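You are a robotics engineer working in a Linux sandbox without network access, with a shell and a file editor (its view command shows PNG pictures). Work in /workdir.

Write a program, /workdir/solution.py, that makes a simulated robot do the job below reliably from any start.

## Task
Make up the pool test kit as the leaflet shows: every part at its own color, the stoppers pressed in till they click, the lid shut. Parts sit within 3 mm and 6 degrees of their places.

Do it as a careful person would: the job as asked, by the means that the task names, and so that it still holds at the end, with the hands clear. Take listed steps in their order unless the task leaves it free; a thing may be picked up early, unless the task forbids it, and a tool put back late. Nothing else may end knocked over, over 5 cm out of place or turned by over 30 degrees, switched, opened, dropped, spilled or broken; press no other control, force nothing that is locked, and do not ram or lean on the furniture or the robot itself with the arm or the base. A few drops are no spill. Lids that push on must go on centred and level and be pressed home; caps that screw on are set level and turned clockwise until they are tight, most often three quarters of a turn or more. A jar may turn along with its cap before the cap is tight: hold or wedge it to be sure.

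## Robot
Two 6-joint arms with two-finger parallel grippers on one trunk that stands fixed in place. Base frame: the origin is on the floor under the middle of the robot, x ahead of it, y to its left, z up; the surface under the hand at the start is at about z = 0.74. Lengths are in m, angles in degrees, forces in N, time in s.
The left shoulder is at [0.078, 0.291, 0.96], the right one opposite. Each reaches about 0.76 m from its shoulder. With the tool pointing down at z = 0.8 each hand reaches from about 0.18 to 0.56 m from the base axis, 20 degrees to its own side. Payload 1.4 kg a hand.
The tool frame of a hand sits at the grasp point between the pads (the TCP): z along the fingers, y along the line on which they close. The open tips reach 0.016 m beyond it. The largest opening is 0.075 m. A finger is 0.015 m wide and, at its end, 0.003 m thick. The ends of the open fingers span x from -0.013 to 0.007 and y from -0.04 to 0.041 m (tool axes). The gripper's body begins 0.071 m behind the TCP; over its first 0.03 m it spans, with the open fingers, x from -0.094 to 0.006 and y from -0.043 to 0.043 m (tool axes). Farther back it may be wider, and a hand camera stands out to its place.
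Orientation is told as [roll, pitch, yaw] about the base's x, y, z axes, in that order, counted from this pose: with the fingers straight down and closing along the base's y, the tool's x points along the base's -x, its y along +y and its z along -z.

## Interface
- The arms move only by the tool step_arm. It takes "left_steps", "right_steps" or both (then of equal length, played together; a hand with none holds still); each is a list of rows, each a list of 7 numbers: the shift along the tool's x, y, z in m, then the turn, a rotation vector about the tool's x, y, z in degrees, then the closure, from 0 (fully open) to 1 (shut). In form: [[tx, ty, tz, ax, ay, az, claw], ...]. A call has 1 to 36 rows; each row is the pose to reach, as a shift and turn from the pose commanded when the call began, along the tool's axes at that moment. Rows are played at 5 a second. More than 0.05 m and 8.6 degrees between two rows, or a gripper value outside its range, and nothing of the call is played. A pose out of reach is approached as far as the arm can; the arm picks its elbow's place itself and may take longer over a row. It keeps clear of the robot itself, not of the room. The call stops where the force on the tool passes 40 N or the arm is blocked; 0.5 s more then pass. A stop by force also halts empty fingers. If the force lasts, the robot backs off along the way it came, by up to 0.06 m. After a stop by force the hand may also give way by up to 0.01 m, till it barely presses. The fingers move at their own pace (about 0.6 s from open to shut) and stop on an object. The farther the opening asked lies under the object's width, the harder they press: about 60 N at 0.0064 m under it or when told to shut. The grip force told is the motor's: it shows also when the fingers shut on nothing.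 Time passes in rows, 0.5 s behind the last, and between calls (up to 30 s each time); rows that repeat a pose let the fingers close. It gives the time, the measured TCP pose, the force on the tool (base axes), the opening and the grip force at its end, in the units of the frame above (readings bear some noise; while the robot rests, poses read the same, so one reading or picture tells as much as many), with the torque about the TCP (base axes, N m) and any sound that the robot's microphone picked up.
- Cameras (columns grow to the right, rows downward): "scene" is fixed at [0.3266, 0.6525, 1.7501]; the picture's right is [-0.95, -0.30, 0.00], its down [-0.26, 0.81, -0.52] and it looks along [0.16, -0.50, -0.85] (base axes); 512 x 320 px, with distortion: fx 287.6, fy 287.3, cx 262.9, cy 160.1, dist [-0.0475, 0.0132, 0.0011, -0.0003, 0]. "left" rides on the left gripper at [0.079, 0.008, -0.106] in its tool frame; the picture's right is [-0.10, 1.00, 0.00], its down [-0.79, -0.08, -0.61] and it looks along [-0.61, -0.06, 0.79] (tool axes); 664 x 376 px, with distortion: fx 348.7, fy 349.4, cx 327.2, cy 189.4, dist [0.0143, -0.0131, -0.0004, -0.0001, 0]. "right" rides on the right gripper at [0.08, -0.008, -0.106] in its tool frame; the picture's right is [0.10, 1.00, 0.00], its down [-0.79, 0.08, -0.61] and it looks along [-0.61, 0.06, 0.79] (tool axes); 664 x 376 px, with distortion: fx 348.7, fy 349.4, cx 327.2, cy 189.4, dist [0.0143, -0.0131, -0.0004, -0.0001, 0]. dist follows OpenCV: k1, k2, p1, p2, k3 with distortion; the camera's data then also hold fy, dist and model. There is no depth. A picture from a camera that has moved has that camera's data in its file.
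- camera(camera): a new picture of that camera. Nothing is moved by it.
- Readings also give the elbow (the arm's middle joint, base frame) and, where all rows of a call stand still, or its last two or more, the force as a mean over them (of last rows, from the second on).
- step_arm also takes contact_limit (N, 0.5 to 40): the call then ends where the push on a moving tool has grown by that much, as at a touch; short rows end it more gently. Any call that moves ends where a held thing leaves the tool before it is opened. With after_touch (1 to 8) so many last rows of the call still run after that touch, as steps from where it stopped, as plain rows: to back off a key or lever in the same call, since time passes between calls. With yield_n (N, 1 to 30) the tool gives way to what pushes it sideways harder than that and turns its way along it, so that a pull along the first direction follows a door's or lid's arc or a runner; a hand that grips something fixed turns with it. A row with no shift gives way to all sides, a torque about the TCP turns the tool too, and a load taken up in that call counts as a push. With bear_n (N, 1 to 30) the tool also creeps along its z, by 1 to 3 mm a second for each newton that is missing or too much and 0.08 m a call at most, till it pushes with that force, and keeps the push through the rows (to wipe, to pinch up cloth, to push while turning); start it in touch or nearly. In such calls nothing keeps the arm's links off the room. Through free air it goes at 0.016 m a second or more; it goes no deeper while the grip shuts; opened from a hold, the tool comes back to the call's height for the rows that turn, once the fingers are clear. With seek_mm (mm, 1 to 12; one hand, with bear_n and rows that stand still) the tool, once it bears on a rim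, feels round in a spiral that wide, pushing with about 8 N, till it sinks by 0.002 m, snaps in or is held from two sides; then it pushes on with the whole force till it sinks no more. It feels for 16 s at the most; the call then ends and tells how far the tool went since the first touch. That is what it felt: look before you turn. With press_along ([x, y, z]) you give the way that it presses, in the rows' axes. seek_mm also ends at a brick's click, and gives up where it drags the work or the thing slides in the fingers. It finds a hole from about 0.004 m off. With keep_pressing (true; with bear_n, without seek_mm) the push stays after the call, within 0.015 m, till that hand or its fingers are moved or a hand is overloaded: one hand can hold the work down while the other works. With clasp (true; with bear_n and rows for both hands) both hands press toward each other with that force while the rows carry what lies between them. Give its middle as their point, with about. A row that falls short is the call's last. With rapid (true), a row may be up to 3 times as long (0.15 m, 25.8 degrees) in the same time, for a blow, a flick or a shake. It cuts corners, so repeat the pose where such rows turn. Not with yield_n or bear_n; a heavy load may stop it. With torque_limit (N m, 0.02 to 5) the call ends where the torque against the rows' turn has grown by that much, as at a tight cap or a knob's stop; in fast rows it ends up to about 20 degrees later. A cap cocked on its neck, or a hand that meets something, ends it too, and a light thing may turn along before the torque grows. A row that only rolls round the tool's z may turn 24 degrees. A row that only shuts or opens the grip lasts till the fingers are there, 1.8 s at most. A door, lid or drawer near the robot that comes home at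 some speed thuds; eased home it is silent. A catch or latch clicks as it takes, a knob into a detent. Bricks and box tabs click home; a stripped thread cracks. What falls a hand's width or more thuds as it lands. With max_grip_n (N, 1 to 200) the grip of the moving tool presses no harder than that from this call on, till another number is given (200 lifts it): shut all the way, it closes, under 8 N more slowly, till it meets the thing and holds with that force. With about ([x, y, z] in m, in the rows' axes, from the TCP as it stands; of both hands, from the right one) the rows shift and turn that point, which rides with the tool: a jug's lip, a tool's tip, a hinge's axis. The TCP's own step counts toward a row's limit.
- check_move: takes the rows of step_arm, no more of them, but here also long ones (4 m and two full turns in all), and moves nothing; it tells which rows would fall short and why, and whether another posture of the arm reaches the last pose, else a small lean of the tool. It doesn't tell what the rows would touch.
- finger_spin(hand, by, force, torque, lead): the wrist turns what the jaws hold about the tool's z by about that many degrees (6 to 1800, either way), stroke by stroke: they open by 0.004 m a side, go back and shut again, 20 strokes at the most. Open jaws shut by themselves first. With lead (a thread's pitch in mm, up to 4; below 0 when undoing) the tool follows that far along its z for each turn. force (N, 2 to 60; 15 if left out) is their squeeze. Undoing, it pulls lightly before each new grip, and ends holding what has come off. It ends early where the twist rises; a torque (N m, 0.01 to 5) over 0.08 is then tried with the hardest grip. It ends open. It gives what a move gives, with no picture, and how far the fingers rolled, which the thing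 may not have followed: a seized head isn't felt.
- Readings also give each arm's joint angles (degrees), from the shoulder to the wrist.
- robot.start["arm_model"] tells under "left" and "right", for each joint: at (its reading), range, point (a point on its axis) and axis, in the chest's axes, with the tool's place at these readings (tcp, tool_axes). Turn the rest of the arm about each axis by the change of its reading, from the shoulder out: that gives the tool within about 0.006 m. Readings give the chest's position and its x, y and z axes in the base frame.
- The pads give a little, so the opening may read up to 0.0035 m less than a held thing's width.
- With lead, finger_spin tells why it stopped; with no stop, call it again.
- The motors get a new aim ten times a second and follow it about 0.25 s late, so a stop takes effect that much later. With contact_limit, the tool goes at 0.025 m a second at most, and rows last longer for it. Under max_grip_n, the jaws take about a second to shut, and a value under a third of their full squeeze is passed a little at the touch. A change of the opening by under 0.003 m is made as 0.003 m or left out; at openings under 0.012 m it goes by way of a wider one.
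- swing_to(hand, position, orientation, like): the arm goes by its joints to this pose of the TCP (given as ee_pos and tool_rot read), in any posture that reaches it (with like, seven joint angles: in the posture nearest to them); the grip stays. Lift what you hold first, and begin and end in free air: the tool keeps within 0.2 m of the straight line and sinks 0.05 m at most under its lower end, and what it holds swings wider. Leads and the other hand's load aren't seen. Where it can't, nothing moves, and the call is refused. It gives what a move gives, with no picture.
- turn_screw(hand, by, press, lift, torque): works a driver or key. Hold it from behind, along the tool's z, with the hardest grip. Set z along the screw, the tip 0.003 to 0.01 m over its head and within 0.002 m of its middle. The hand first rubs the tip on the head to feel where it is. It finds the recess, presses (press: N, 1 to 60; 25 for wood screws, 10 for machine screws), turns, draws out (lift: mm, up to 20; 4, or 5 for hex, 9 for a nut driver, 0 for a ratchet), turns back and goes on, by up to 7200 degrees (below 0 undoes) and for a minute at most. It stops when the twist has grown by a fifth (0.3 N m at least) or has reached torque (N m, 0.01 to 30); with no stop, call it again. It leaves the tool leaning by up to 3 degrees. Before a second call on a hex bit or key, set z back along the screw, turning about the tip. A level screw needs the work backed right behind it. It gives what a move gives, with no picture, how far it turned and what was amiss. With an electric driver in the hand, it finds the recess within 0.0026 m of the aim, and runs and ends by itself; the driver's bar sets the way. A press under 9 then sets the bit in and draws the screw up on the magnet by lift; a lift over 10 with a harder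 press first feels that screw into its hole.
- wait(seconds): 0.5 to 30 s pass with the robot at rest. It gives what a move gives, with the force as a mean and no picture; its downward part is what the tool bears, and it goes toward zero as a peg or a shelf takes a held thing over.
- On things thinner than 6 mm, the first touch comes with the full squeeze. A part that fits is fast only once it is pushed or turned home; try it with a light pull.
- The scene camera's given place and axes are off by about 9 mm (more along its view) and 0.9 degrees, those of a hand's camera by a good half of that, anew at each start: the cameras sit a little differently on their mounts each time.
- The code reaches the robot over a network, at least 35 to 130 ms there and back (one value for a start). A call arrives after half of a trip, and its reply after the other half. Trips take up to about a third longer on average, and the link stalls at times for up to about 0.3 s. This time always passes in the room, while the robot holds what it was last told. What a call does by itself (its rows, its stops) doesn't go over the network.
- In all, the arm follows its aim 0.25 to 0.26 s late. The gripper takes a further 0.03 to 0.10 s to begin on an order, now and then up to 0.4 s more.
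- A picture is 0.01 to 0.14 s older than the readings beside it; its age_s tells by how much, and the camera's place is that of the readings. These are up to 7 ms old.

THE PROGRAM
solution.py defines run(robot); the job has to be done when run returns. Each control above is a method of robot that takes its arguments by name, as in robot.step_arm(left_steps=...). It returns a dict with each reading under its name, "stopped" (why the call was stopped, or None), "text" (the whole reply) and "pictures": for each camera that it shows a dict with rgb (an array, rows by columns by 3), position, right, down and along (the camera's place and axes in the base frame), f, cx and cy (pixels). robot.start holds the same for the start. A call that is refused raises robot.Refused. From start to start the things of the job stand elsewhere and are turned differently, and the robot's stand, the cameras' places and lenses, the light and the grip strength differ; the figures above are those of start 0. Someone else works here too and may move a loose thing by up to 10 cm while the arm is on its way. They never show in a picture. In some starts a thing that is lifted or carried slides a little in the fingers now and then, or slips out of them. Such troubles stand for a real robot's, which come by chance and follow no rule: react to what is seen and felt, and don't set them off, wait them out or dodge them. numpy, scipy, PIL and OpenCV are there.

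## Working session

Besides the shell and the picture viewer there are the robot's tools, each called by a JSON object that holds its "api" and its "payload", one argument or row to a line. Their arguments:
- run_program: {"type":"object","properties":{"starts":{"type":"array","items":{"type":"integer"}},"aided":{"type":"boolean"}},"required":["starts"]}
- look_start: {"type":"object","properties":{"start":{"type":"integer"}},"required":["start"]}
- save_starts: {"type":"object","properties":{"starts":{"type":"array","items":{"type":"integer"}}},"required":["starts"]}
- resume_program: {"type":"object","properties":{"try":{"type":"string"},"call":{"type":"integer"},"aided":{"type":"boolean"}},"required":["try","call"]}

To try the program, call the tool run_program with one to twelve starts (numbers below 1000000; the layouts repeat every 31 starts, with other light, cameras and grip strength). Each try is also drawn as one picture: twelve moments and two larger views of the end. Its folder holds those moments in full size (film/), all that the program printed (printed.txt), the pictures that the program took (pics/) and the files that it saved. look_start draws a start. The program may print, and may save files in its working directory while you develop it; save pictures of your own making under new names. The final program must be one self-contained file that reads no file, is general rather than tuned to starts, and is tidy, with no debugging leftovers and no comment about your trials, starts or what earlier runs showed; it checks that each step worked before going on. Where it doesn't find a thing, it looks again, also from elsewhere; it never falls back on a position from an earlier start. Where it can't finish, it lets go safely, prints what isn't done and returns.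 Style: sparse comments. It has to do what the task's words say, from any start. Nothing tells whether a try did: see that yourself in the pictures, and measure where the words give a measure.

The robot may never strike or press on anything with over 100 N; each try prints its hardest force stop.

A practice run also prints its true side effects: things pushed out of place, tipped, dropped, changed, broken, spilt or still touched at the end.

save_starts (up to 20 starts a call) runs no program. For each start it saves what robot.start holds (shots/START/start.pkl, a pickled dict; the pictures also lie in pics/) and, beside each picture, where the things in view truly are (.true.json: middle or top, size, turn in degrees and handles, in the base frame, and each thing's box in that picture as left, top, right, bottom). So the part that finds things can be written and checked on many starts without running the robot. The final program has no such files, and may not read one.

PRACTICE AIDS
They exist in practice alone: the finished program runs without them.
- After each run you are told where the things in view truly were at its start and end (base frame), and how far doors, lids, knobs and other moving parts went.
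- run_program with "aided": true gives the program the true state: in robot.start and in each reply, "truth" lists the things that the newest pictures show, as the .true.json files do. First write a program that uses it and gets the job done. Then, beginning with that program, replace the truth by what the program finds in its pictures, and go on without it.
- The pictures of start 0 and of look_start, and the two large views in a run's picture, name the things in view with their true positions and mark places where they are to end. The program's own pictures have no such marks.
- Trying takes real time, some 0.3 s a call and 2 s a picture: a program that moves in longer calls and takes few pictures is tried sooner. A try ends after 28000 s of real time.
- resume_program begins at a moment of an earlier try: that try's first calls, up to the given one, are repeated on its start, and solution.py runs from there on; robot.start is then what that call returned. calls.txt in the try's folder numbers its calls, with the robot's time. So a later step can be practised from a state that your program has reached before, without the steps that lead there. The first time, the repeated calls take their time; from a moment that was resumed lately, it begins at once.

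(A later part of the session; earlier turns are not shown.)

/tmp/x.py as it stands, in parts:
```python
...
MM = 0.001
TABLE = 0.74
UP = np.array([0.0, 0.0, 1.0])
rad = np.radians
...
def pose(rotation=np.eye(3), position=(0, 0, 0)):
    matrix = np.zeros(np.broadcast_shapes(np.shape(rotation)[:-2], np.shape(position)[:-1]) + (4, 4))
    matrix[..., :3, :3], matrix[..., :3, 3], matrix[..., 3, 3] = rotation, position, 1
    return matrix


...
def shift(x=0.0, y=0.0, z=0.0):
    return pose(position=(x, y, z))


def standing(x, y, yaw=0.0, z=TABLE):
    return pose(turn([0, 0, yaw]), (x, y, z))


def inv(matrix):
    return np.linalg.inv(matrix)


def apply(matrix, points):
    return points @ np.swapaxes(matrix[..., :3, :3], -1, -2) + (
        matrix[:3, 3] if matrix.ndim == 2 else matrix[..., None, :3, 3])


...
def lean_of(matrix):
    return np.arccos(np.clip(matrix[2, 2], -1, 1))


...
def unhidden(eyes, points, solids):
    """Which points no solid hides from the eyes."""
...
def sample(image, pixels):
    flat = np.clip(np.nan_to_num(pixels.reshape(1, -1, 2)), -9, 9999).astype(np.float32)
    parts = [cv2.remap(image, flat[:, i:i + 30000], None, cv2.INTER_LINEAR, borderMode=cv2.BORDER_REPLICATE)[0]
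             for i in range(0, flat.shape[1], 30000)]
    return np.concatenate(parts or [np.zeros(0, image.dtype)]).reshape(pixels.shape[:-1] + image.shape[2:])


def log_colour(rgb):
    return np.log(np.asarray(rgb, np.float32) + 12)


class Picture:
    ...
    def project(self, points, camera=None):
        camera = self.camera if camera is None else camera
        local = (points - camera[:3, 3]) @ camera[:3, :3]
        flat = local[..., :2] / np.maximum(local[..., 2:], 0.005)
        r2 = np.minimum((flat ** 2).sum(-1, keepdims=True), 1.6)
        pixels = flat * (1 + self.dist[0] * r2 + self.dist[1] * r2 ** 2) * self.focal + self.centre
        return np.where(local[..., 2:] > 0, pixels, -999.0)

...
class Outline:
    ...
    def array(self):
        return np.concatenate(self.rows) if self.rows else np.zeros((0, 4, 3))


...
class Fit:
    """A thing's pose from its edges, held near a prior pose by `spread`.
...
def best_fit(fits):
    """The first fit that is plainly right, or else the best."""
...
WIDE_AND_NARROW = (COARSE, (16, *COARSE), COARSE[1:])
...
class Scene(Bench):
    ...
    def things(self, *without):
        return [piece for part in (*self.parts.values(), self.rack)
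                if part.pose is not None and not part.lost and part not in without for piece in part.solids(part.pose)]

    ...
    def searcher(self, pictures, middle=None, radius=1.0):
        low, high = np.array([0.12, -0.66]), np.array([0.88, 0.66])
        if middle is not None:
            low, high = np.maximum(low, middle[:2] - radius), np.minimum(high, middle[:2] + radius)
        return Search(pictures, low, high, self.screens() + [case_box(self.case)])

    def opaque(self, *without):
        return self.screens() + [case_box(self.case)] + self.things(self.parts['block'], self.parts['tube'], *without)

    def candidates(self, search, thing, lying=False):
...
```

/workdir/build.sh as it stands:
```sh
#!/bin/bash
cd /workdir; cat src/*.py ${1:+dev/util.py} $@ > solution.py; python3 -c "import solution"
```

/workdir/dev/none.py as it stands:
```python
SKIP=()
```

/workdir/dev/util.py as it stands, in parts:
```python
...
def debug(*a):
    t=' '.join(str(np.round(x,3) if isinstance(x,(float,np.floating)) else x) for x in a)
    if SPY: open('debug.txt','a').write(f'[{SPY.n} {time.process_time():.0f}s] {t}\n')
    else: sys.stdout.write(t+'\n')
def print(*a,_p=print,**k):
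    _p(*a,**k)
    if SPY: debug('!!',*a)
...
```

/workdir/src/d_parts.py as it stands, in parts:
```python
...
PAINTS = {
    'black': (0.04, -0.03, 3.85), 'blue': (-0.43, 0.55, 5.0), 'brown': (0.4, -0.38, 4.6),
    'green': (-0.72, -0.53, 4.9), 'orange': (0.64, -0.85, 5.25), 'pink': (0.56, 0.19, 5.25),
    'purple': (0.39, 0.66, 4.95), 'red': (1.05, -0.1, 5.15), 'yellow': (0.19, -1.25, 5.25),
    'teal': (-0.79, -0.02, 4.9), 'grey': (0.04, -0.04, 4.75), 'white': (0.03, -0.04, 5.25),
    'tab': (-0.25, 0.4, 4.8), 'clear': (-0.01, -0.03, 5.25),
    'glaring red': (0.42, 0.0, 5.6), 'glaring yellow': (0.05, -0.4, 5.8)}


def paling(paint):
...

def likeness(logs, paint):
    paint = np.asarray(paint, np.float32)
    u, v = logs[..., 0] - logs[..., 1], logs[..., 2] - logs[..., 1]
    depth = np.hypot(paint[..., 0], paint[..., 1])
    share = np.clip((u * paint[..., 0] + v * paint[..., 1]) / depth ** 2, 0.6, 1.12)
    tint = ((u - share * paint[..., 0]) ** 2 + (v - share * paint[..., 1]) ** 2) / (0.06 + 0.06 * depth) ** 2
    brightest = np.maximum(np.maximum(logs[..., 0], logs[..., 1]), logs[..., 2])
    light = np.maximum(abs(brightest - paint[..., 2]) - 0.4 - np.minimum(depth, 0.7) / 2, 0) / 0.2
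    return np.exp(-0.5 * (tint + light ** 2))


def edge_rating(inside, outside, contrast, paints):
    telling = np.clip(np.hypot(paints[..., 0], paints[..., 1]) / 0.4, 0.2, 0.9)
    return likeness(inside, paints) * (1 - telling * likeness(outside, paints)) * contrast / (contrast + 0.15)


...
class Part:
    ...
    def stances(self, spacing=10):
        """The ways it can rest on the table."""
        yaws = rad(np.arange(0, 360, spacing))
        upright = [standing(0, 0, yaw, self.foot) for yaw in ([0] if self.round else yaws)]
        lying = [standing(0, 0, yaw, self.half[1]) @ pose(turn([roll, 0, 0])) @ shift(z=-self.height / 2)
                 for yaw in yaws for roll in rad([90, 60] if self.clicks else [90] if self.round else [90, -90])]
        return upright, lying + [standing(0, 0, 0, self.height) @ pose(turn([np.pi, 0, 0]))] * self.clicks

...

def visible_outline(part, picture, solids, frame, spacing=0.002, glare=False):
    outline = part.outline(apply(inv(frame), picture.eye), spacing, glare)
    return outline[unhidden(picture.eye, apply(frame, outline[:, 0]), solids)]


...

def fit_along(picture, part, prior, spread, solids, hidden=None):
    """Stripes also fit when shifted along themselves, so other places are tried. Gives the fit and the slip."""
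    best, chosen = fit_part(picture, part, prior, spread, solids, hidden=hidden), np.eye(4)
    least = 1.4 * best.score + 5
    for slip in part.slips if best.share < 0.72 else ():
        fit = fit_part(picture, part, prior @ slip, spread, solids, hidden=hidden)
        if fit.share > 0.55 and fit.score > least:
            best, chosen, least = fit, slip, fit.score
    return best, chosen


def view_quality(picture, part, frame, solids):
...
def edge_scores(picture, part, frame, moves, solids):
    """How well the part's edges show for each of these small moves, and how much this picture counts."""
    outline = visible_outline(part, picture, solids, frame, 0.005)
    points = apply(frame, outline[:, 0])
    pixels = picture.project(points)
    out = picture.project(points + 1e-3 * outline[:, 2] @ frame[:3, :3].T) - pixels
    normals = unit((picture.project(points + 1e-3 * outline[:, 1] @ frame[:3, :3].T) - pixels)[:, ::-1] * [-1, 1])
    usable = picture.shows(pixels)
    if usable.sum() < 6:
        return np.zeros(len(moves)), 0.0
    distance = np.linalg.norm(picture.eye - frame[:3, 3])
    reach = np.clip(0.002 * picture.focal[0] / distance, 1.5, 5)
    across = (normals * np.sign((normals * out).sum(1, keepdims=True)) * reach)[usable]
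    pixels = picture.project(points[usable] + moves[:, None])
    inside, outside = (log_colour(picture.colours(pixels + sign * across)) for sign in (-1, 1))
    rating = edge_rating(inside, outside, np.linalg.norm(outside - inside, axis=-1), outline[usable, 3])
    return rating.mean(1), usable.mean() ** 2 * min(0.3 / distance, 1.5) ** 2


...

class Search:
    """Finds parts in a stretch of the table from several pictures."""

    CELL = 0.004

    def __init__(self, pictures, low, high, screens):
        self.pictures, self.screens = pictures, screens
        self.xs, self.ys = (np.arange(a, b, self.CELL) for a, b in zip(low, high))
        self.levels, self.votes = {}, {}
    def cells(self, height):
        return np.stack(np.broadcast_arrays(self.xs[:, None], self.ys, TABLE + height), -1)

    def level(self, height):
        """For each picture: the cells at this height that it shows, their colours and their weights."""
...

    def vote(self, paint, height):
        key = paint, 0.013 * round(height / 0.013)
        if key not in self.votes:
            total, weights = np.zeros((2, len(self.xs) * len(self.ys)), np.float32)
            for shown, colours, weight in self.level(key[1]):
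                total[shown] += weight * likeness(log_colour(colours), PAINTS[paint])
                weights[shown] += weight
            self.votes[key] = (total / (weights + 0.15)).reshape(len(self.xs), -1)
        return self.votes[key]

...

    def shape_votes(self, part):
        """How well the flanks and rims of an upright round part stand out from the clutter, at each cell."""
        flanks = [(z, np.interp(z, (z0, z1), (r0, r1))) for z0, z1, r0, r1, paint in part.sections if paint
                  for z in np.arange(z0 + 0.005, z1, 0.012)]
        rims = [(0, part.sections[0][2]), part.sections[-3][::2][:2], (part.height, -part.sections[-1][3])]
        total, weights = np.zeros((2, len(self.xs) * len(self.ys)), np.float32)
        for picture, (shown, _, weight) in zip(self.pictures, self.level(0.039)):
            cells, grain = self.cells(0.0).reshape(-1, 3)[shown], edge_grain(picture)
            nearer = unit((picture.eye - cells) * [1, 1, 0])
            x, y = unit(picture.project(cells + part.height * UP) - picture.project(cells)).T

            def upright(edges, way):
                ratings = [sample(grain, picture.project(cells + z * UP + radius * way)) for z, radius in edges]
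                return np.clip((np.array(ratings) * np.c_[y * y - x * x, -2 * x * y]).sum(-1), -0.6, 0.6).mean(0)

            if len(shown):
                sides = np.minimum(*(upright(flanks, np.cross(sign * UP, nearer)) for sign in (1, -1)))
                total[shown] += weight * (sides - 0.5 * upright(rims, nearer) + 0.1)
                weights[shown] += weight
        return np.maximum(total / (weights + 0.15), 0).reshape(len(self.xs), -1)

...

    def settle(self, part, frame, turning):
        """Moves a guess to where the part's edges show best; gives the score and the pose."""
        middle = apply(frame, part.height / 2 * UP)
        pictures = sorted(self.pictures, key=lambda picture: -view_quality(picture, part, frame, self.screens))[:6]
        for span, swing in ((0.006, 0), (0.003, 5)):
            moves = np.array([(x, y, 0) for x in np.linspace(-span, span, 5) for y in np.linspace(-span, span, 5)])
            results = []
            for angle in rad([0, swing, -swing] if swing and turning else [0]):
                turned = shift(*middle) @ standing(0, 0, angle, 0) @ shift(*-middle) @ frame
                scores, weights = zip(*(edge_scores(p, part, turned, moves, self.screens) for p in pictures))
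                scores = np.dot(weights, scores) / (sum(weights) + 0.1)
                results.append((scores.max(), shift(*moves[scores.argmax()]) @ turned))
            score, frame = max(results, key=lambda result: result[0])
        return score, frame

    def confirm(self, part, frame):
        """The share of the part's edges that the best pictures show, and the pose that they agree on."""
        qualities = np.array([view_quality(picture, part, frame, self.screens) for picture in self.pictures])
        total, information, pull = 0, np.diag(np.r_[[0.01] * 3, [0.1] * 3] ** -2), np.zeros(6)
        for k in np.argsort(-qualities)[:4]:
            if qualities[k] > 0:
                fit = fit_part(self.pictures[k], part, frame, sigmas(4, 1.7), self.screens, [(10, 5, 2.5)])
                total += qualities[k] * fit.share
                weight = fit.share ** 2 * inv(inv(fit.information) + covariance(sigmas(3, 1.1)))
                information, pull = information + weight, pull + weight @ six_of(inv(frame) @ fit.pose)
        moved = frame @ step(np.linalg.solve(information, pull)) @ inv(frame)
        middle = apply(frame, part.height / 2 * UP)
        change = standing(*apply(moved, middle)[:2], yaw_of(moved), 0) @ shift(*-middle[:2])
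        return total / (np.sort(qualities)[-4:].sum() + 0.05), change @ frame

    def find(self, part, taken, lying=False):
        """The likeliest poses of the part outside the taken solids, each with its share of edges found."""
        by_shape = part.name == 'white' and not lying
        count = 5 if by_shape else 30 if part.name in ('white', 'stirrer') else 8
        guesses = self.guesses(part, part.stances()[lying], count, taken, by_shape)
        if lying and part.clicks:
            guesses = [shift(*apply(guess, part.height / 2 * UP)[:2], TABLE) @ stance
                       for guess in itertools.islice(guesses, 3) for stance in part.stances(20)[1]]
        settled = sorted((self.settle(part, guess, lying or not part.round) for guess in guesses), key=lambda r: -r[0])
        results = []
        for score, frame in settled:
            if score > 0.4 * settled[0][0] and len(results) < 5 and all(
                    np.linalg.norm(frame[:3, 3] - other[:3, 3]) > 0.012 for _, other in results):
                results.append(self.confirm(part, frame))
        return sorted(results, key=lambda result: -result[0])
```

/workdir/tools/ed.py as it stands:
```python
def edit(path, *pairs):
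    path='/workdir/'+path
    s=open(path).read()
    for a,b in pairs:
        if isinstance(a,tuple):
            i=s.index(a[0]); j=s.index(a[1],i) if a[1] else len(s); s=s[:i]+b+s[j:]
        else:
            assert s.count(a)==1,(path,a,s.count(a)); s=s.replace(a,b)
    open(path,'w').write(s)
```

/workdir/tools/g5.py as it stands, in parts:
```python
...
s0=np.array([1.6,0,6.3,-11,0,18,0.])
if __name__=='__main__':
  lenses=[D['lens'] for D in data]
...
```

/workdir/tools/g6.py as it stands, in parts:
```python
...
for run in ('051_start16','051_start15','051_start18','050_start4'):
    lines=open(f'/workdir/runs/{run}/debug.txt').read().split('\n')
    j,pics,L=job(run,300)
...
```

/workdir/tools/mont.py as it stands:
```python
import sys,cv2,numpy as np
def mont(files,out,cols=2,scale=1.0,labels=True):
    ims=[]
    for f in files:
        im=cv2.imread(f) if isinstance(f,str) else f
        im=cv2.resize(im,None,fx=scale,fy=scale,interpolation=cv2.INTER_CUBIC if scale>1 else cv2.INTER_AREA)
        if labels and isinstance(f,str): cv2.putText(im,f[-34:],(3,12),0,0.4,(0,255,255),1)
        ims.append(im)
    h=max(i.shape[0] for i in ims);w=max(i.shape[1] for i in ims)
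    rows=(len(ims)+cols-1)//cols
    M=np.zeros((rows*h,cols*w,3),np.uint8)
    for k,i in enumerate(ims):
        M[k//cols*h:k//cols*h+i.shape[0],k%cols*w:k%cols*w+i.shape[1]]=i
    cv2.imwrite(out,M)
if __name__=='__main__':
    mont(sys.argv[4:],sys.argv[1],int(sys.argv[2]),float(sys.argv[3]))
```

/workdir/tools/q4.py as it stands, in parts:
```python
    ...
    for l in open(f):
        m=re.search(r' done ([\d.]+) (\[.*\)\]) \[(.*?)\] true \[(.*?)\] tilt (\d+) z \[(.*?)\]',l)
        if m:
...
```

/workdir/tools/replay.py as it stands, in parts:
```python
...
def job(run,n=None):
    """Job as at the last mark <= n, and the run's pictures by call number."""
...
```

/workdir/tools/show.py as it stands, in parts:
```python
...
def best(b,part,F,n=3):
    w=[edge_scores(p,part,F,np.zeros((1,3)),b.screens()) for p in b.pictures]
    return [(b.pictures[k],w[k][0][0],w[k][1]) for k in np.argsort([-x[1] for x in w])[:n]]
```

View /workdir/v/m.png

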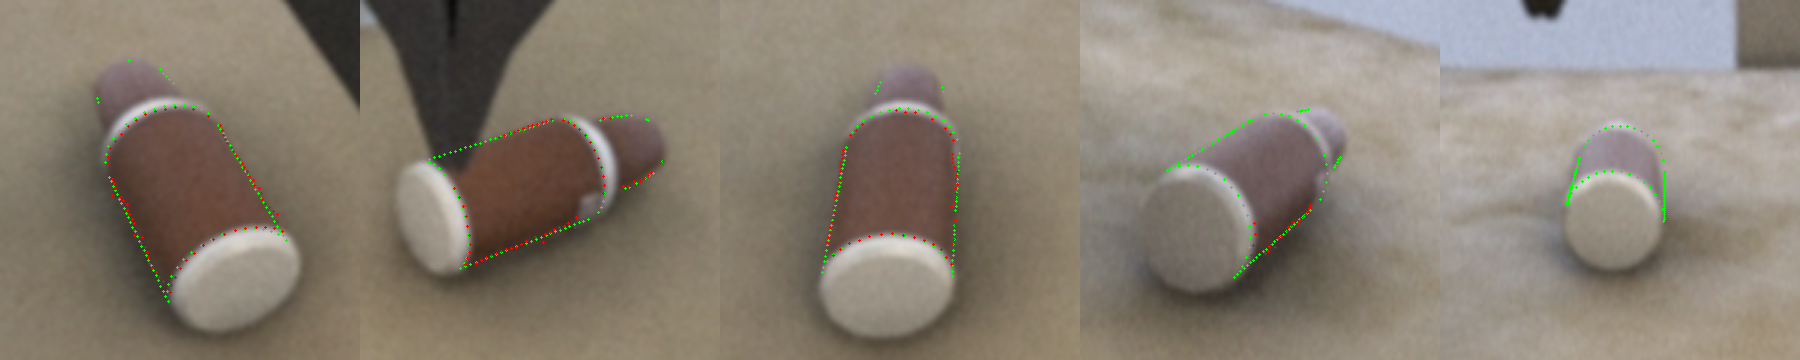

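```bash
cd /workdir/tools && cp -r ../src ../snap/src_065 && cat > e.py <<'E'
from ed import edit
edit('src/d_parts.py',
('''def likeness(logs, paint):''','''def with_sheen(paints):
    """How paints look at a grazing angle, where they mirror the sky."""
    logs = paints[..., [0, 0, 1]] * [1, 0, 1]
    lit = np.log(np.exp(2.2 * (logs - logs.max(-1, keepdims=True) + paints[..., 2:])) + SKY ** 2.2) / 2.2
    return np.stack([lit[..., 0] - lit[..., 1], lit[..., 2] - lit[..., 1], lit.max(-1)], -1)


def likeness(logs, paint):'''),
("""'glaring yellow': (0.05, -0.4, 5.8)}
""","""'glaring yellow': (0.05, -0.4, 5.8)}
SKY = np.array([78, 80, 88])
"""),
(('def visible_outline(','def fit_along('),'''def visible_outline(part, picture, solids, frame, spacing=0.002, glare=False, sheen=False):
    outline = part.outline(apply(inv(frame), picture.eye), spacing, glare)
    if sheen:
        outline[:, 3] = with_sheen(outline[:, 3])
    return outline[unhidden(picture.eye, apply(frame, outline[:, 0]), solids)]


def fit_part(picture, part, prior, spread, solids=(), ladders=WIDE_AND_NARROW, hidden=None):
    slack = np.hypot(0.3, 0.2 * MM * picture.focal[0] / np.linalg.norm(picture.eye - prior[:3, 3]))
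    looks = [{'glare': glare} for glare in part.glares] + [{'sheen': True}] * int(lean_of(prior) > 1)
    outlines = [functools.partial(visible_outline, part, picture, solids, **look) for look in looks]
    return best_fit(Fit(picture, prior, spread, outline_at, paint_edge, hidden, reaches, slack)
                    for reaches in ladders for outline_at in outlines)


'''),
('''    rating = edge_rating(inside, outside, np.linalg.norm(outside - inside, axis=-1), outline[usable, 3])
''','''    contrast, paints = np.linalg.norm(outside - inside, axis=-1), outline[usable, 3]
    rating = edge_rating(inside, outside, contrast, paints)
    if lean_of(frame) > 1:
        rating = np.maximum(rating, edge_rating(inside, outside, contrast, with_sheen(paints)))
'''),
('''class Search:''','''def strangeness(picture):
    """How much each pixel stands out from the ground around it, from 0 to 1."""
    ground = cv2.resize(cv2.medianBlur(picture.rgb[::4, ::4].copy(), 41), picture.rgb.shape[1::-1])
    return 1 - np.exp(-((log_colour(picture.rgb) - log_colour(ground)) ** 2).sum(2) / 0.3 ** 2)


class Search:'''),
(('    def vote(self, paint, height):','    def shape_votes('),'''    def vote(self, paint, height, lying):
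        key = paint, 0.013 * round(height / 0.013), lying
        if key not in self.votes:
            total, weights = np.zeros((2, len(self.xs) * len(self.ys)), np.float32)
            for picture, (shown, colours, weight) in zip(self.pictures, self.level(key[1])):
                rating = likeness(log_colour(colours), PAINTS[paint])
                if lying:
                    rating = np.maximum(rating, likeness(log_colour(colours), with_sheen(np.array(PAINTS[paint]))))
                    rating *= sample(strangeness(picture), picture.project(self.cells(key[1]).reshape(-1, 3)[shown]))
                total[shown] += weight * rating
                weights[shown] += weight
            self.votes[key] = (total / (weights + 0.15)).reshape(len(self.xs), -1)
        return self.votes[key]

    def paint_votes(self, part, stance):
        total = 0
        for point, paint in part.probes:
            x, y, z = apply(stance, point)
            votes = self.vote(paint, z, lean_of(stance) > 1)
            total = total + cv2.warpAffine(votes, np.array([[1, 0, -y / self.CELL], [0, 1, -x / self.CELL]]),
                                           votes.shape[::-1])
        return total / len(part.probes)

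'''),
(('    def settle(self, part, frame, turning):','    def confirm('),'''    def best_of(self, part, frames, span, count):
        """Among these poses and their shifts by up to `span`, the score and pose at which the edges show best."""
        pictures = sorted(self.pictures, key=lambda picture: -view_quality(picture, part, frames[0], self.screens))[:6]
        moves = np.array([(x, y, 0) for x, y in itertools.product(np.linspace(-span, span, count), repeat=2)])
        results = []
        for frame in frames:
            scores, weights = zip(*(edge_scores(picture, part, frame, moves, self.screens) for picture in pictures))
            scores = np.dot(weights, scores) / (sum(weights) + 0.1)
            results.append((scores.max(), shift(*moves[scores.argmax()]) @ frame))
        return max(results, key=lambda result: result[0])

    def settle(self, part, frame, turning):
        """Moves a guess to where the part's edges show best; gives the score and the pose."""
        _, frame = self.best_of(part, [frame], 0.006, 5)
        middle = apply(frame, part.height / 2 * UP)
        swings = [shift(*middle) @ standing(0, 0, yaw, 0) @ shift(*-middle) for yaw in rad([0, 5, -5][:1 + 2 * turning])]
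        return self.best_of(part, [swing @ frame for swing in swings], 0.003, 5)

'''),
(('        if lying and part.clicks:','        settled = sorted('),'''        if lying:
            guesses = list(guesses)
            for spot in [shift(*apply(guess, part.height / 2 * UP)[:2], TABLE) for guess in guesses[:4]]:
                frames = [spot @ stance for stance in part.stances(15)[1]]
                guesses += [self.best_of(part, frames, span, 11)[1] for span in (0.008, 0.024)]
'''),
)
E
python3 e.py && cd .. && ./build.sh dev/none.py && cd tools && grep -n "paint_votes\|\.vote(" ../src/*.py; cat > q8.py <<'E'
from replay import *
import time
S.debug=lambda*a:None
j,pics,L=job('065_start74',222);b=j.parts['brown'];b.lost=True
for hi,r in ((237,.22),(255,.35)):
  P=[p for n,p in pics.items() if 222<n<=hi]
  s=j.searcher(P,np.array([.627,-.289,.8]),r);t=time.time()
  s.screens=j.opaque(b)
  print([(apply(g,.048*UP)[:2]*1e3).round().tolist() for g in s.guesses(b,b.stances()[1],8,j.things(b),False)])
  print([(round(a,2),(apply(f,.048*UP)*1e3).round().tolist(),f[:3,2].round(2).tolist()) for a,f in j.candidates(s,b,True)[:3]],time.time()-t)
E
python3 q8.py
```

```text
../src/d_parts.py:416:    def paint_votes(self, part, stance):
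../src/d_parts.py:420:            votes = self.vote(paint, z, lean_of(stance) > 1)
../src/d_parts.py:447:        maps = np.array([self.paint_votes(part, stance) for stance in stances])
[[699.0, -289.0], [655.0, -297.0], [679.0, -293.0], [615.0, -301.0], [631.0, -317.0], [635.0, -277.0], [667.0, -337.0], [439.0, -261.0]]
[(np.float64(0.64), [662.0, -293.0, 758.0], [1.0, 0.07, 0.0]), (np.float64(0.45), [635.0, -295.0, 758.0], [-1.0, -0.07, 0.0]), (np.float64(0.22), [690.0, -288.0, 758.0], [0.99, 0.17, 0.0])] 11.2802574634552
[[681.0, -295.0], [653.0, -303.0], [701.0, -291.0], [625.0, -315.0], [657.0, -283.0], [617.0, -291.0], [645.0, -323.0], [673.0, -335.0]]
[(np.float64(0.65), [662.0, -294.0, 758.0], [1.0, 0.07, 0.0]), (np.float64(0.47), [634.0, -295.0, 758.0], [-1.0, -0.07, 0.0]), (np.float64(0.2), [691.0, -288.0, 758.0], [0.98, 0.18, 0.0])] 17.908851861953735
```

```bash
cd /workdir && grep -h -E "TOPPLED|INSTALLED|FAILED|candidates|closer" runs/049_start2/printed.txt runs/053_start19/printed.txt | cut -c1-200 | head -70; sed -n 1,200p dev/util.py | grep -n "def " 
```

```text
FAILED yellow the yellow could not be put in its place
FAILED white the white could not be put in its place
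FAILED stirrer the stirrer could not be put in its place
FAILED teal stopper the teal stopper could not be put in its place
FAILED teal stopper the teal stopper was not found
FAILED yellow slide the yellow slide could not be put in its place
4:def debug(*a):
8:def print(*a,_p=print,**k):
11:def extras(r): return {k:v for k,v in r.items() if not k.startswith(('left_','right_','chest')) and 'allow' not in k and k not in('text','pictures','truth','time_s') and v is not None}
12:def draw(tag,p,fits):
20:    def __init__(s,robot,n=0):
23:    def __getattr__(s,k):
24:        def call(**kw):
33:    def mark(s,j):
35:    def save(s,**kw):
37:def plain(o): return {k:v for k,v in vars(o).items() if isinstance(v,(np.ndarray,float,int,bool,type(None)))}
39:def state_of(j):
41:def restore(j,st):
49:def resumed(robot,run,n):
71:def finish(spy,j): spy.mark(j);spy.save(case=j.case,errors=[(a.base,a.sag,a.zeros,a.lens) for a in j.arms])
73:def true_of(part):
78:def on_plane(self, pixels, height):
```

```bash
cd /workdir && cat dev/util.py | cut -c1-220; ls runs/049_start2 runs/053_start19 | head -30; tools/lg.sh 053_start19 0 2000 150 | grep -E "TOPP|INST|cand|closer" | head -40; cat tools/lg.sh
```

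```text
import pickle, time, sys, types, traceback, os
np.set_printoptions(precision=2, suppress=True, linewidth=190)
SPY=None
def debug(*a):
    t=' '.join(str(np.round(x,3) if isinstance(x,(float,np.floating)) else x) for x in a)
    if SPY: open('debug.txt','a').write(f'[{SPY.n} {time.process_time():.0f}s] {t}\n')
    else: sys.stdout.write(t+'\n')
def print(*a,_p=print,**k):
    _p(*a,**k)
    if SPY: debug('!!',*a)
def extras(r): return {k:v for k,v in r.items() if not k.startswith(('left_','right_','chest')) and 'allow' not in k and k not in('text','pictures','truth','time_s') and v is not None}
def draw(tag,p,fits):
    if SPY is None: return
    im=cv2.resize(np.ascontiguousarray(p.rgb[...,::-1]),None,fx=2,fy=2,interpolation=cv2.INTER_CUBIC)
    for f in fits:
        if f is None: continue
        for u,m in zip(p.project(apply(f.pose,f.edges[:,0])),f.miss): cv2.circle(im,tuple((2*u+.5).round().astype(int)),1,(0,255,0) if abs(m)<.9 else (255,0,255),-1)
    cv2.imwrite(f'd{SPY.n:04d}_{tag}.jpg',im[::-1,::-1],[cv2.IMWRITE_JPEG_QUALITY,80])
class Spy:
    def __init__(s,robot,n=0):
        global SPY; SPY=s
        s.r=robot; s.start=robot.start; s.Refused=robot.Refused; s.log=[]; s.last=robot.start; s.n=n; s.truth={}; s.marks={}; s.moves=[]
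    def __getattr__(s,k):
        def call(**kw):
            s.n+=1; r=getattr(s.r,k)(**kw)
            for t in r.get('truth') or []: s.truth[t['name']]=t
            if k=='camera':
                d=dict(r['pictures'][kw['camera']]); d['rgb']=cv2.imencode('.png',np.asarray(d['rgb']))[1]
                s.log.append(dict(h=kw['camera'],n=s.n,r={a:b for a,b in s.last.items() if a not in('pictures','text')},pic=d,truth=r.get('truth')))
            elif 'left_ee_pos' in r: s.last=r; s.moves.append((s.n,k,kw,{a:b for a,b in r.items() if a not in('pictures','text','truth')}))
            return r
        return call
    def mark(s,j):
        s.marks[s.n]=pickle.dumps(state_of(j))
    def save(s,**kw):
        pickle.dump(dict(log=s.log,start=dict(s.start),truth=s.truth,marks=s.marks,moves=s.moves,**kw),open('log.pkl','wb'))
def plain(o): return {k:v for k,v in vars(o).items() if isinstance(v,(np.ndarray,float,int,bool,type(None)))}
PART_STATE=('pose','placed','lost','sought','sunk')
def state_of(j):
    return dict(job=plain(j),arms=[plain(a) for a in j.arms],parts={p.name:{k:getattr(p,k) for k in PART_STATE} for p in(*j.parts.values(),j.rack)},members=[p.name for p in j.rack.members])
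def restore(j,st):
    vars(j).update(st['job'])
    for a,d in zip(j.arms,st['arms']): vars(a).update(d)
    for p in(*j.parts.values(),j.rack): vars(p).update(st['parts'][p.name])
    j.rack.members={p:v for p,v in j.rack.members.items() if p.name in st['members']}
    w=getattr(j,'work_area',None)
    if w is not None and w.ndim==3:
        w=apply(inv(j.case),np.c_[w[:,0],np.full(len(w),TABLE)])[:,:2];j.work_area=np.array([w.min(0)-.015,w.max(0)+.015])
def resumed(robot,run,n):
    L=pickle.load(open(f'/workdir/runs/{run}/log.pkl','rb'))
    spy=Spy(robot,n);j=Job(types.SimpleNamespace(start=L['start']))
    if n in L.get('marks',{}): restore(j,pickle.loads(L['marks'][n]))
    else:
        for a,e in zip(j.arms,L['errors']): a.base,a.sag,a.zeros,a.lens=e[:4];a.claw=1
        j.case=L['case']
        for e in L['log']:
            a=j.arms[e['h']=='right'];a.read(e['r']);d=dict(e['pic']);d['rgb']=cv2.imdecode(d['rgb'],1);j.pictures.append(Picture(d,a))
        j.balance_colours();j.find_parts()
    if not j.pictures:
        for a in j.arms:
            e=[e for e in L['log'] if e['h']==a.name][1];a.read(e['r']);d=dict(e['pic']);d['rgb']=cv2.imdecode(d['rgb'],1);j.pictures.append(Picture(d,a))
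    for a in j.arms:
        a.robot=spy;a.read(robot.start)
        b=Arm(types.SimpleNamespace(start=L['start']),a.name)
        for m,k,kw,r in L['moves']:
            rows=kw.get(a.name+'_steps')
            if m<=n and rows: b.read(r);b.aim=b.reading() if r['stopped'] else b.aim@step(np.r_[rows[-1][:3],rad(rows[-1][3:6])])
        a.aim=b.aim
    spy.start=L['start'];spy.mark(j)
    return spy,j
def finish(spy,j): spy.mark(j);spy.save(case=j.case,errors=[(a.base,a.sag,a.zeros,a.lens) for a in j.arms])
VERBOSE=False
def true_of(part):
    for t in [t for e in SPY.log[:-3:-1] for t in e['truth'] or []]:
        n=t['name'].replace(' reagent bottle','').replace('large ','').replace(' color slide',' slide').replace('twin comparator ','').replace('sample ','')
        if n==part.name: return f"true {t['centre']} tilt {t.get('tilt')} z {t.get('foot_top_z')}"
    return ''
def on_plane(self, pixels, height):
    flat = (np.asarray(pixels, float) - self.centre) / self.focal
    r2 = (flat ** 2).sum(-1, keepdims=True)
    flat = flat / (1 + self.dist[0] * r2 + self.dist[1] * r2 ** 2)
    rays = np.concatenate([flat, np.ones_like(r2)], -1) @ self.camera[:3, :3].T
    return self.eye + rays * (height - self.eye[2]) / np.minimum(rays[..., 2:], -1e-3)

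Picture.on_plane=on_plane
runs/049_start2:
calls.txt
d0120_see.jpg
d0126_see.jpg
d0258_see.jpg
d0263_see.jpg
d0303_see.jpg
d0309_see.jpg
d0316_held.jpg
d0320_held.jpg
d0327_see.jpg
d0331_see.jpg
d0335_held.jpg
d0339_case.jpg
d0339_held.jpg
d0342_case.jpg
d0342_held.jpg
d0349_case.jpg
d0349_doneleft.jpg
d0353_see.jpg
d0356_see.jpg
d0492_see.jpg
d0496_see.jpg
d0522_see.jpg
d0525_see.jpg
d0529_held.jpg
d0534_case.jpg
d0534_held.jpg
d0536_case.jpg
d0536_held.jpg
#!/bin/bash
# lg.sh run from to (line numbers)
f=/workdir/runs/$1/debug.txt; [ -f $f ] || f=/workdir/runs/$1/printed.txt
sed -n "$2,$3p" $f | sed -E 's/\[ +/[/g; s/ +/ /g; s/ [0-9]+s\]/]/; s/\{\}//; s/(\.[0-9])[0-9]([] ])/\1\2/g' | cut -c1-${4:-150}sed: -e expression #1, char 7: invalid usage of line address 0
```

```bash
cd /workdir && for r in 049_start2 053_start19; do echo $r; grep -E "TOPP|INST|cand|closer" runs/$r/debug.txt | cut -c1-150 | head -24; done; cat dev/which.txt; grep -n "" runs/062_start68/calls.txt | sed -n 104,108p | cut -c1-100
```

```text
049_start2
[134 3s] TOPPLED yellow true [0.341, 0.302, 0.753] tilt 90 z [0.737, 0.769]
[150 6s]  candidates yellow ['0.81 0.304,0.339 2', '0.40 0.318,0.327 0', '0.32 0.326,0.319 0']
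[166 9s]  candidates yellow ['0.92 0.305,0.339 2', '0.27 0.384,0.267 2', '0.26 0.332,0.316 0']
[182 13s]  candidates yellow ['0.86 0.304,0.339 2', '0.22 0.331,0.312 0', '0.17 0.347,0.302 0']
[199 17s]  candidates yellow ['0.84 0.304,0.340 2', '0.33 0.323,0.321 0', '0.26 0.314,0.330 0']
[212 19s]  candidates yellow ['0.25 0.325,0.320 0', '0.18 0.276,0.357 2', '0.16 0.379,0.262 2']
[218 20s]  closer ['0.21 0.359,0.291 0']
[237 25s]  candidates yellow ['0.85 0.304,0.339 2', '0.28 0.321,0.324 0', '0.21 0.334,0.311 0']
[254 28s]  candidates yellow ['0.77 0.305,0.340 2', '0.21 0.320,0.322 0', '0.09 0.357,0.288 0']
[271 30s] TOPPLED black true [0.386, 0.275, 0.753] tilt 90 z [0.739, 0.767]
[287 33s]  candidates black ['0.67 0.402,0.325 2', '0.42 0.332,0.538 0', '0.35 0.363,0.263 0']
[300 36s]  closer ['0.47 0.394,0.310 0', '0.37 0.361,0.562 2']
[349 66s] INSTALLED black true [0.5, 0.102, 0.786] tilt 0 z [0.744, 0.829]
[364 69s] TOPPLED white true [0.506, -0.217, 0.758] tilt 90 z [0.732, 0.783]
[379 74s]  candidates white ['0.33 0.469,-0.152 2', '0.33 0.498,-0.162 2', '0.31 0.448,-0.137 0']
[385 76s]  closer ['0.86 0.549,-0.238 2']
[400 80s]  candidates white ['0.53 0.556,-0.250 2', '0.38 0.562,-0.259 2', '0.32 0.467,-0.143 2']
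[412 83s]  closer ['0.41 0.561,-0.259 2', '0.87 0.549,-0.239 2']
[429 88s]  candidates white ['0.80 0.548,-0.238 2', '0.45 0.562,-0.253 2', '0.39 0.464,-0.149 2']
[446 92s]  candidates white ['0.55 0.550,-0.239 2', '0.41 0.557,-0.253 2', '0.32 0.349,-0.278 2']
[452 94s]  closer ['0.86 0.548,-0.238 2']
[467 100s]  candidates white ['0.47 0.561,-0.256 2', '0.45 0.495,-0.165 2', '0.35 0.262,-0.294 2']
[473 101s]  closer ['0.84 0.549,-0.239 2']
[488 108s]  candidates white ['0.86 0.548,-0.238 2', '0.52 0.558,-0.253 2', '0.29 0.344,-0.250 0']
053_start19
[108 3s] TOPPLED brown true [0.33, -0.211, 0.758] tilt 90 z [0.732, 0.783]
[125 7s]  candidates brown ['0.66 0.370,-0.227 2', '0.19 0.335,-0.206 0', '0.18 0.350,-0.216 0']
[132 10s]  closer ['0.71 0.370,-0.227 2']
[157 13s] INSTALLED brown true [0.542, 0.01, 0.792] tilt 0 z [0.744, 0.84]
[172 16s] TOPPLED tube true [0.313, 0.154, 0.753] tilt 90 z [0.735, 0.77]
[189 20s]  candidates tube ['0.88 0.302,0.124 2', '0.44 0.302,0.241 2', '0.26 0.301,0.189 0']
[214 22s] INSTALLED tube true [0.491, 0.009, 0.782] tilt 0 z [0.744, 0.82]
[229 25s] TOPPLED teal stopper 
[243 29s]  candidates teal stopper ['0.72 0.338,-0.193 3', '0.65 0.338,-0.191 0', '0.62 0.343,-0.204 2']
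[251 37s]  closer ['0.77 0.338,-0.190 0']
[274 46s]  candidates teal stopper ['0.61 0.370,-0.185 0', '0.55 0.374,-0.171 2', '0.53 0.369,-0.198 2']
[288 59s]  closer ['0.62 0.370,-0.184 3', '0.80 0.369,-0.183 0']
[343 71s]  candidates teal stopper []
[343 71s]  closer []
[363 77s]  candidates teal stopper []
[363 77s]  closer []
[401 95s]  candidates teal stopper []
[401 95s]  closer []
[448 152s] INSTALLED +block true [0.437, 0.076, 0.784] tilt 0 z [0.744, 0.824]
[463 154s] TOPPLED yellow slide true [0.362, -0.398, 0.742] tilt 90 z [0.74, 0.744]
[478 157s]  candidates yellow slide ['0.78 0.408,-0.403 2', '0.55 0.329,-0.376 2', '0.54 0.433,-0.411 2']
[520 194s]  candidates yellow slide ['0.74 0.299,0.141 2', '0.53 0.356,0.240 2', '0.37 0.285,0.117 2']
[532 209s]  candidates yellow slide ['0.83 0.299,0.141 2', '0.57 0.352,0.232 2', '0.39 0.283,0.120 2']
[544 224s]  candidates yellow slide ['0.81 0.299,0.141 2', '0.55 0.351,0.230 2', '0.34 0.281,0.112 2']
062_start68 106 p s p s p s p s p s p s p s p s p s p s p s p s
104:104 212.6 s step_arm
105:105 214.0 s wait
106:106 214.1 s camera
107:107 231.2 s step_arm
108:108 234.2 s step_arm
```

```bash
cd /workdir/tools && cat > q9.py <<'E'
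from replay import *
import time,re
from multiprocessing import Pool
S.debug=lambda*a:None
def cases(run):
    out=[];lo=None
    for l in open(f'/workdir/runs/{run}/debug.txt'):
        m=re.match(r'\[(\d+) \d+s\] +(TOPPLED|candidates) (.*)',l)
        if not m: continue
        if m[2]=='TOPPLED': lo=int(m[1]);name=m[3].split(' true')[0].strip();t=re.search(r'true \[(.*?)\]',l)
        elif lo: out.append((run,name,lo,int(m[1]),t and t[1]));lo=None
    return out
def one(c):
    run,name,lo,hi,t=c
    j,pics,L=job(run,lo);b=j.parts[name];b.lost=True
    P=[p for n,p in pics.items() if lo<n<=hi]
    tr=[x for p in P for x in p.truth or [] if name in x['name'].replace(' color','') and x.get('tilt',0)>20]
    if not tr: tr=[dict(centre=[.338,-.19,.75],tilt=-1)]
    c=np.array(tr[-1]['centre'])
    s=j.searcher(P,c+[.03,-.02,0],.22);t0=time.time()
    f=j.candidates(s,b,True)
    return f"{run} {name} {c[:2]} {tr[-1]['tilt']} | "+'; '.join('%.2f %.3f,%.3f %.0f'%(a,*apply(x,b.height/2*UP)[:2],np.degrees(lean_of(x))) for a,x in f[:3])+' %.0fs'%(time.time()-t0)
if __name__=='__main__':
    C=[c for r in sys.argv[1:] for c in cases(r)]
    with Pool(4) as p: print('\n'.join(p.map(one,C,1)))
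E
nproc; OMP_NUM_THREADS=1 python3 q9.py 049_start2 053_start19
```

```text
2
049_start2 yellow [0.34 0.3 ] 90 | 0.86 0.335,0.310 90; 0.43 0.318,0.327 0; 0.30 0.349,0.298 90 19s
049_start2 black [0.39 0.28] 90 | 0.68 0.382,0.288 90; 0.52 0.396,0.313 90; 0.39 0.379,0.284 90 18s
049_start2 white [ 0.51 -0.22] 90 | 0.61 0.538,-0.223 90; 0.55 0.531,-0.215 90; 0.52 0.547,-0.236 90 25s
049_start2 brown [ 0.52 -0.41] 91 | 0.73 0.542,-0.387 90; 0.65 0.570,-0.380 90; 0.19 0.533,-0.391 90 20s
049_start2 stirrer [0.4  0.35] 87 | 0.85 0.394,0.357 90; 0.81 0.397,0.347 90; 0.53 0.405,0.327 90 31s
049_start2 tube [ 0.31 -0.26] 90 | 0.85 0.321,-0.244 90; 0.54 0.288,-0.220 90; 0.22 0.327,-0.234 90 18s
049_start2 teal stopper [ 0.47 -0.35] 90 | 0.47 0.485,-0.335 60; 0.47 0.484,-0.335 0; 0.36 0.485,-0.335 180 20s
053_start19 brown [ 0.33 -0.21] 90 | 0.72 0.329,-0.202 90; 0.21 0.350,-0.216 0; 0.21 0.301,-0.193 90 23s
053_start19 tube [0.31 0.15] 90 | 0.88 0.302,0.162 90; 0.47 0.302,0.203 90; 0.24 0.301,0.189 0 21s
053_start19 teal stopper [ 0.34 -0.19] -1 | 0.67 0.338,-0.191 0; 0.65 0.338,-0.194 90; 0.50 0.337,-0.190 90 18s
053_start19 yellow slide [ 0.36 -0.4 ] 90 | 0.81 0.367,-0.389 90; 0.64 0.375,-0.392 90; 0.57 0.389,-0.396 90 18s
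053_start19 yellow stopper [ 0.38 -0.17] 57 | 0.65 0.380,-0.163 60; 0.56 0.383,-0.164 60; 0.44 0.380,-0.164 180 14s
```

```bash
cd /workdir/tools && cat > e.py <<'E'
from ed import edit
edit('src/d_parts.py',
(('        if lying:\n            guesses = list','        settled = sorted('),'''        for guess in guesses[:3 * lying]:
            frames = [shift(*apply(guess, part.height / 2 * UP)[:2], TABLE) @ stance for stance in part.stances(15)[1]]
            guesses += frames if part.clicks else [self.best_of(part, frames, span, 11)[1] for span in (0.008, 0.024)]
'''),
('guesses = self.guesses(part, part.stances()[lying], count, taken, by_shape)','guesses = list(self.guesses(part, part.stances()[lying], count, taken, by_shape))'),
('''        swings = [shift(*middle) @ standing(0, 0, yaw, 0) @ shift(*-middle) for yaw in rad([0, 5, -5][:1 + 2 * turning])]
        return self.best_of(part, [swing @ frame for swing in swings], 0.003, 5)
''','''        frames = [standing(*middle[:2], yaw, middle[2] - TABLE) @ shift(*-middle) @ frame for yaw in rad([0, 5, -5])]
        return self.best_of(part, frames if turning else [frame], 0.003, 5)
'''),
)
E
python3 e.py; grep -n -A3 "^def standing" ../src/a_base.py
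```

```text
55:def standing(x, y, yaw=0.0, z=TABLE):
56-    return pose(turn([0, 0, yaw]), (x, y, z))
57-
58-
```

```bash
cd /workdir/tools && sed -i 's/yaw, middle\[2\] - TABLE) @ shift(\*-middle)/yaw, middle[2]) @ shift(*-middle)/' ../src/d_parts.py && cd .. && ./build.sh dev/none.py && cd tools && sed -i 's/Pool(4)/Pool(2)/' q9.py && OMP_NUM_THREADS=1 python3 q9.py 049_start2 053_start19; python3 q8.py | cut -c1-220
```

```text
049_start2 yellow [0.34 0.3 ] 90 | 0.86 0.335,0.310 90; 0.43 0.318,0.327 0; 0.23 0.352,0.294 90 9s
049_start2 black [0.39 0.28] 90 | 0.68 0.382,0.288 90; 0.52 0.396,0.313 90; 0.39 0.379,0.284 90 8s
049_start2 white [ 0.51 -0.22] 90 | 0.61 0.538,-0.223 90; 0.55 0.531,-0.215 90; 0.49 0.531,-0.214 90 12s
049_start2 brown [ 0.52 -0.41] 91 | 0.73 0.542,-0.387 90; 0.65 0.570,-0.380 90; 0.19 0.533,-0.391 90 9s
049_start2 stirrer [0.4  0.35] 87 | 0.85 0.394,0.357 90; 0.81 0.397,0.347 90; 0.51 0.401,0.340 90 13s
049_start2 tube [ 0.31 -0.26] 90 | 0.85 0.321,-0.244 90; 0.54 0.288,-0.220 90; 0.22 0.327,-0.234 90 9s
049_start2 teal stopper [ 0.47 -0.35] 90 | 0.50 0.483,-0.334 90; 0.48 0.483,-0.340 90; 0.47 0.485,-0.335 60 17s
053_start19 brown [ 0.33 -0.21] 90 | 0.72 0.329,-0.202 90; 0.21 0.350,-0.216 0; 0.21 0.301,-0.193 90 10s
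053_start19 tube [0.31 0.15] 90 | 0.88 0.302,0.162 90; 0.47 0.302,0.203 90; 0.24 0.301,0.189 0 9s
053_start19 teal stopper [ 0.34 -0.19] -1 | 0.73 0.338,-0.193 180; 0.68 0.338,-0.194 90; 0.67 0.338,-0.191 0 15s
053_start19 yellow slide [ 0.36 -0.4 ] 90 | 0.81 0.367,-0.389 90; 0.64 0.375,-0.392 90; 0.57 0.389,-0.396 90 11s
053_start19 yellow stopper [ 0.38 -0.17] 57 | 0.60 0.383,-0.164 60; 0.49 0.382,-0.167 60; 0.41 0.381,-0.164 90 13s
[[699.0, -289.0], [655.0, -297.0], [679.0, -293.0], [615.0, -301.0], [631.0, -317.0], [635.0, -277.0], [667.0, -337.0], [439.0, -261.0]]
[(np.float64(0.64), [662.0, -293.0, 758.0], [1.0, 0.07, 0.0]), (np.float64(0.22), [690.0, -288.0, 758.0], [0.99, 0.17, 0.0]), (np.float64(0.16), [686.0, -289.0, 758.0], [-0.97, -0.26, 0.0])] 8.124225616455078
[[681.0, -295.0], [653.0, -303.0], [701.0, -291.0], [625.0, -315.0], [657.0, -283.0], [617.0, -291.0], [645.0, -323.0], [673.0, -335.0]]
[(np.float64(0.65), [662.0, -294.0, 758.0], [1.0, 0.07, 0.0]), (np.float64(0.2), [691.0, -288.0, 758.0], [0.98, 0.18, 0.0]), (np.float64(0.18), [280.0, -362.0, 788.0], [0.0, 0.0, 1.0])] 14.800049781799316
```

```bash
cd /workdir && ./build.sh dev/none.py
```

```text
(no output)
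```

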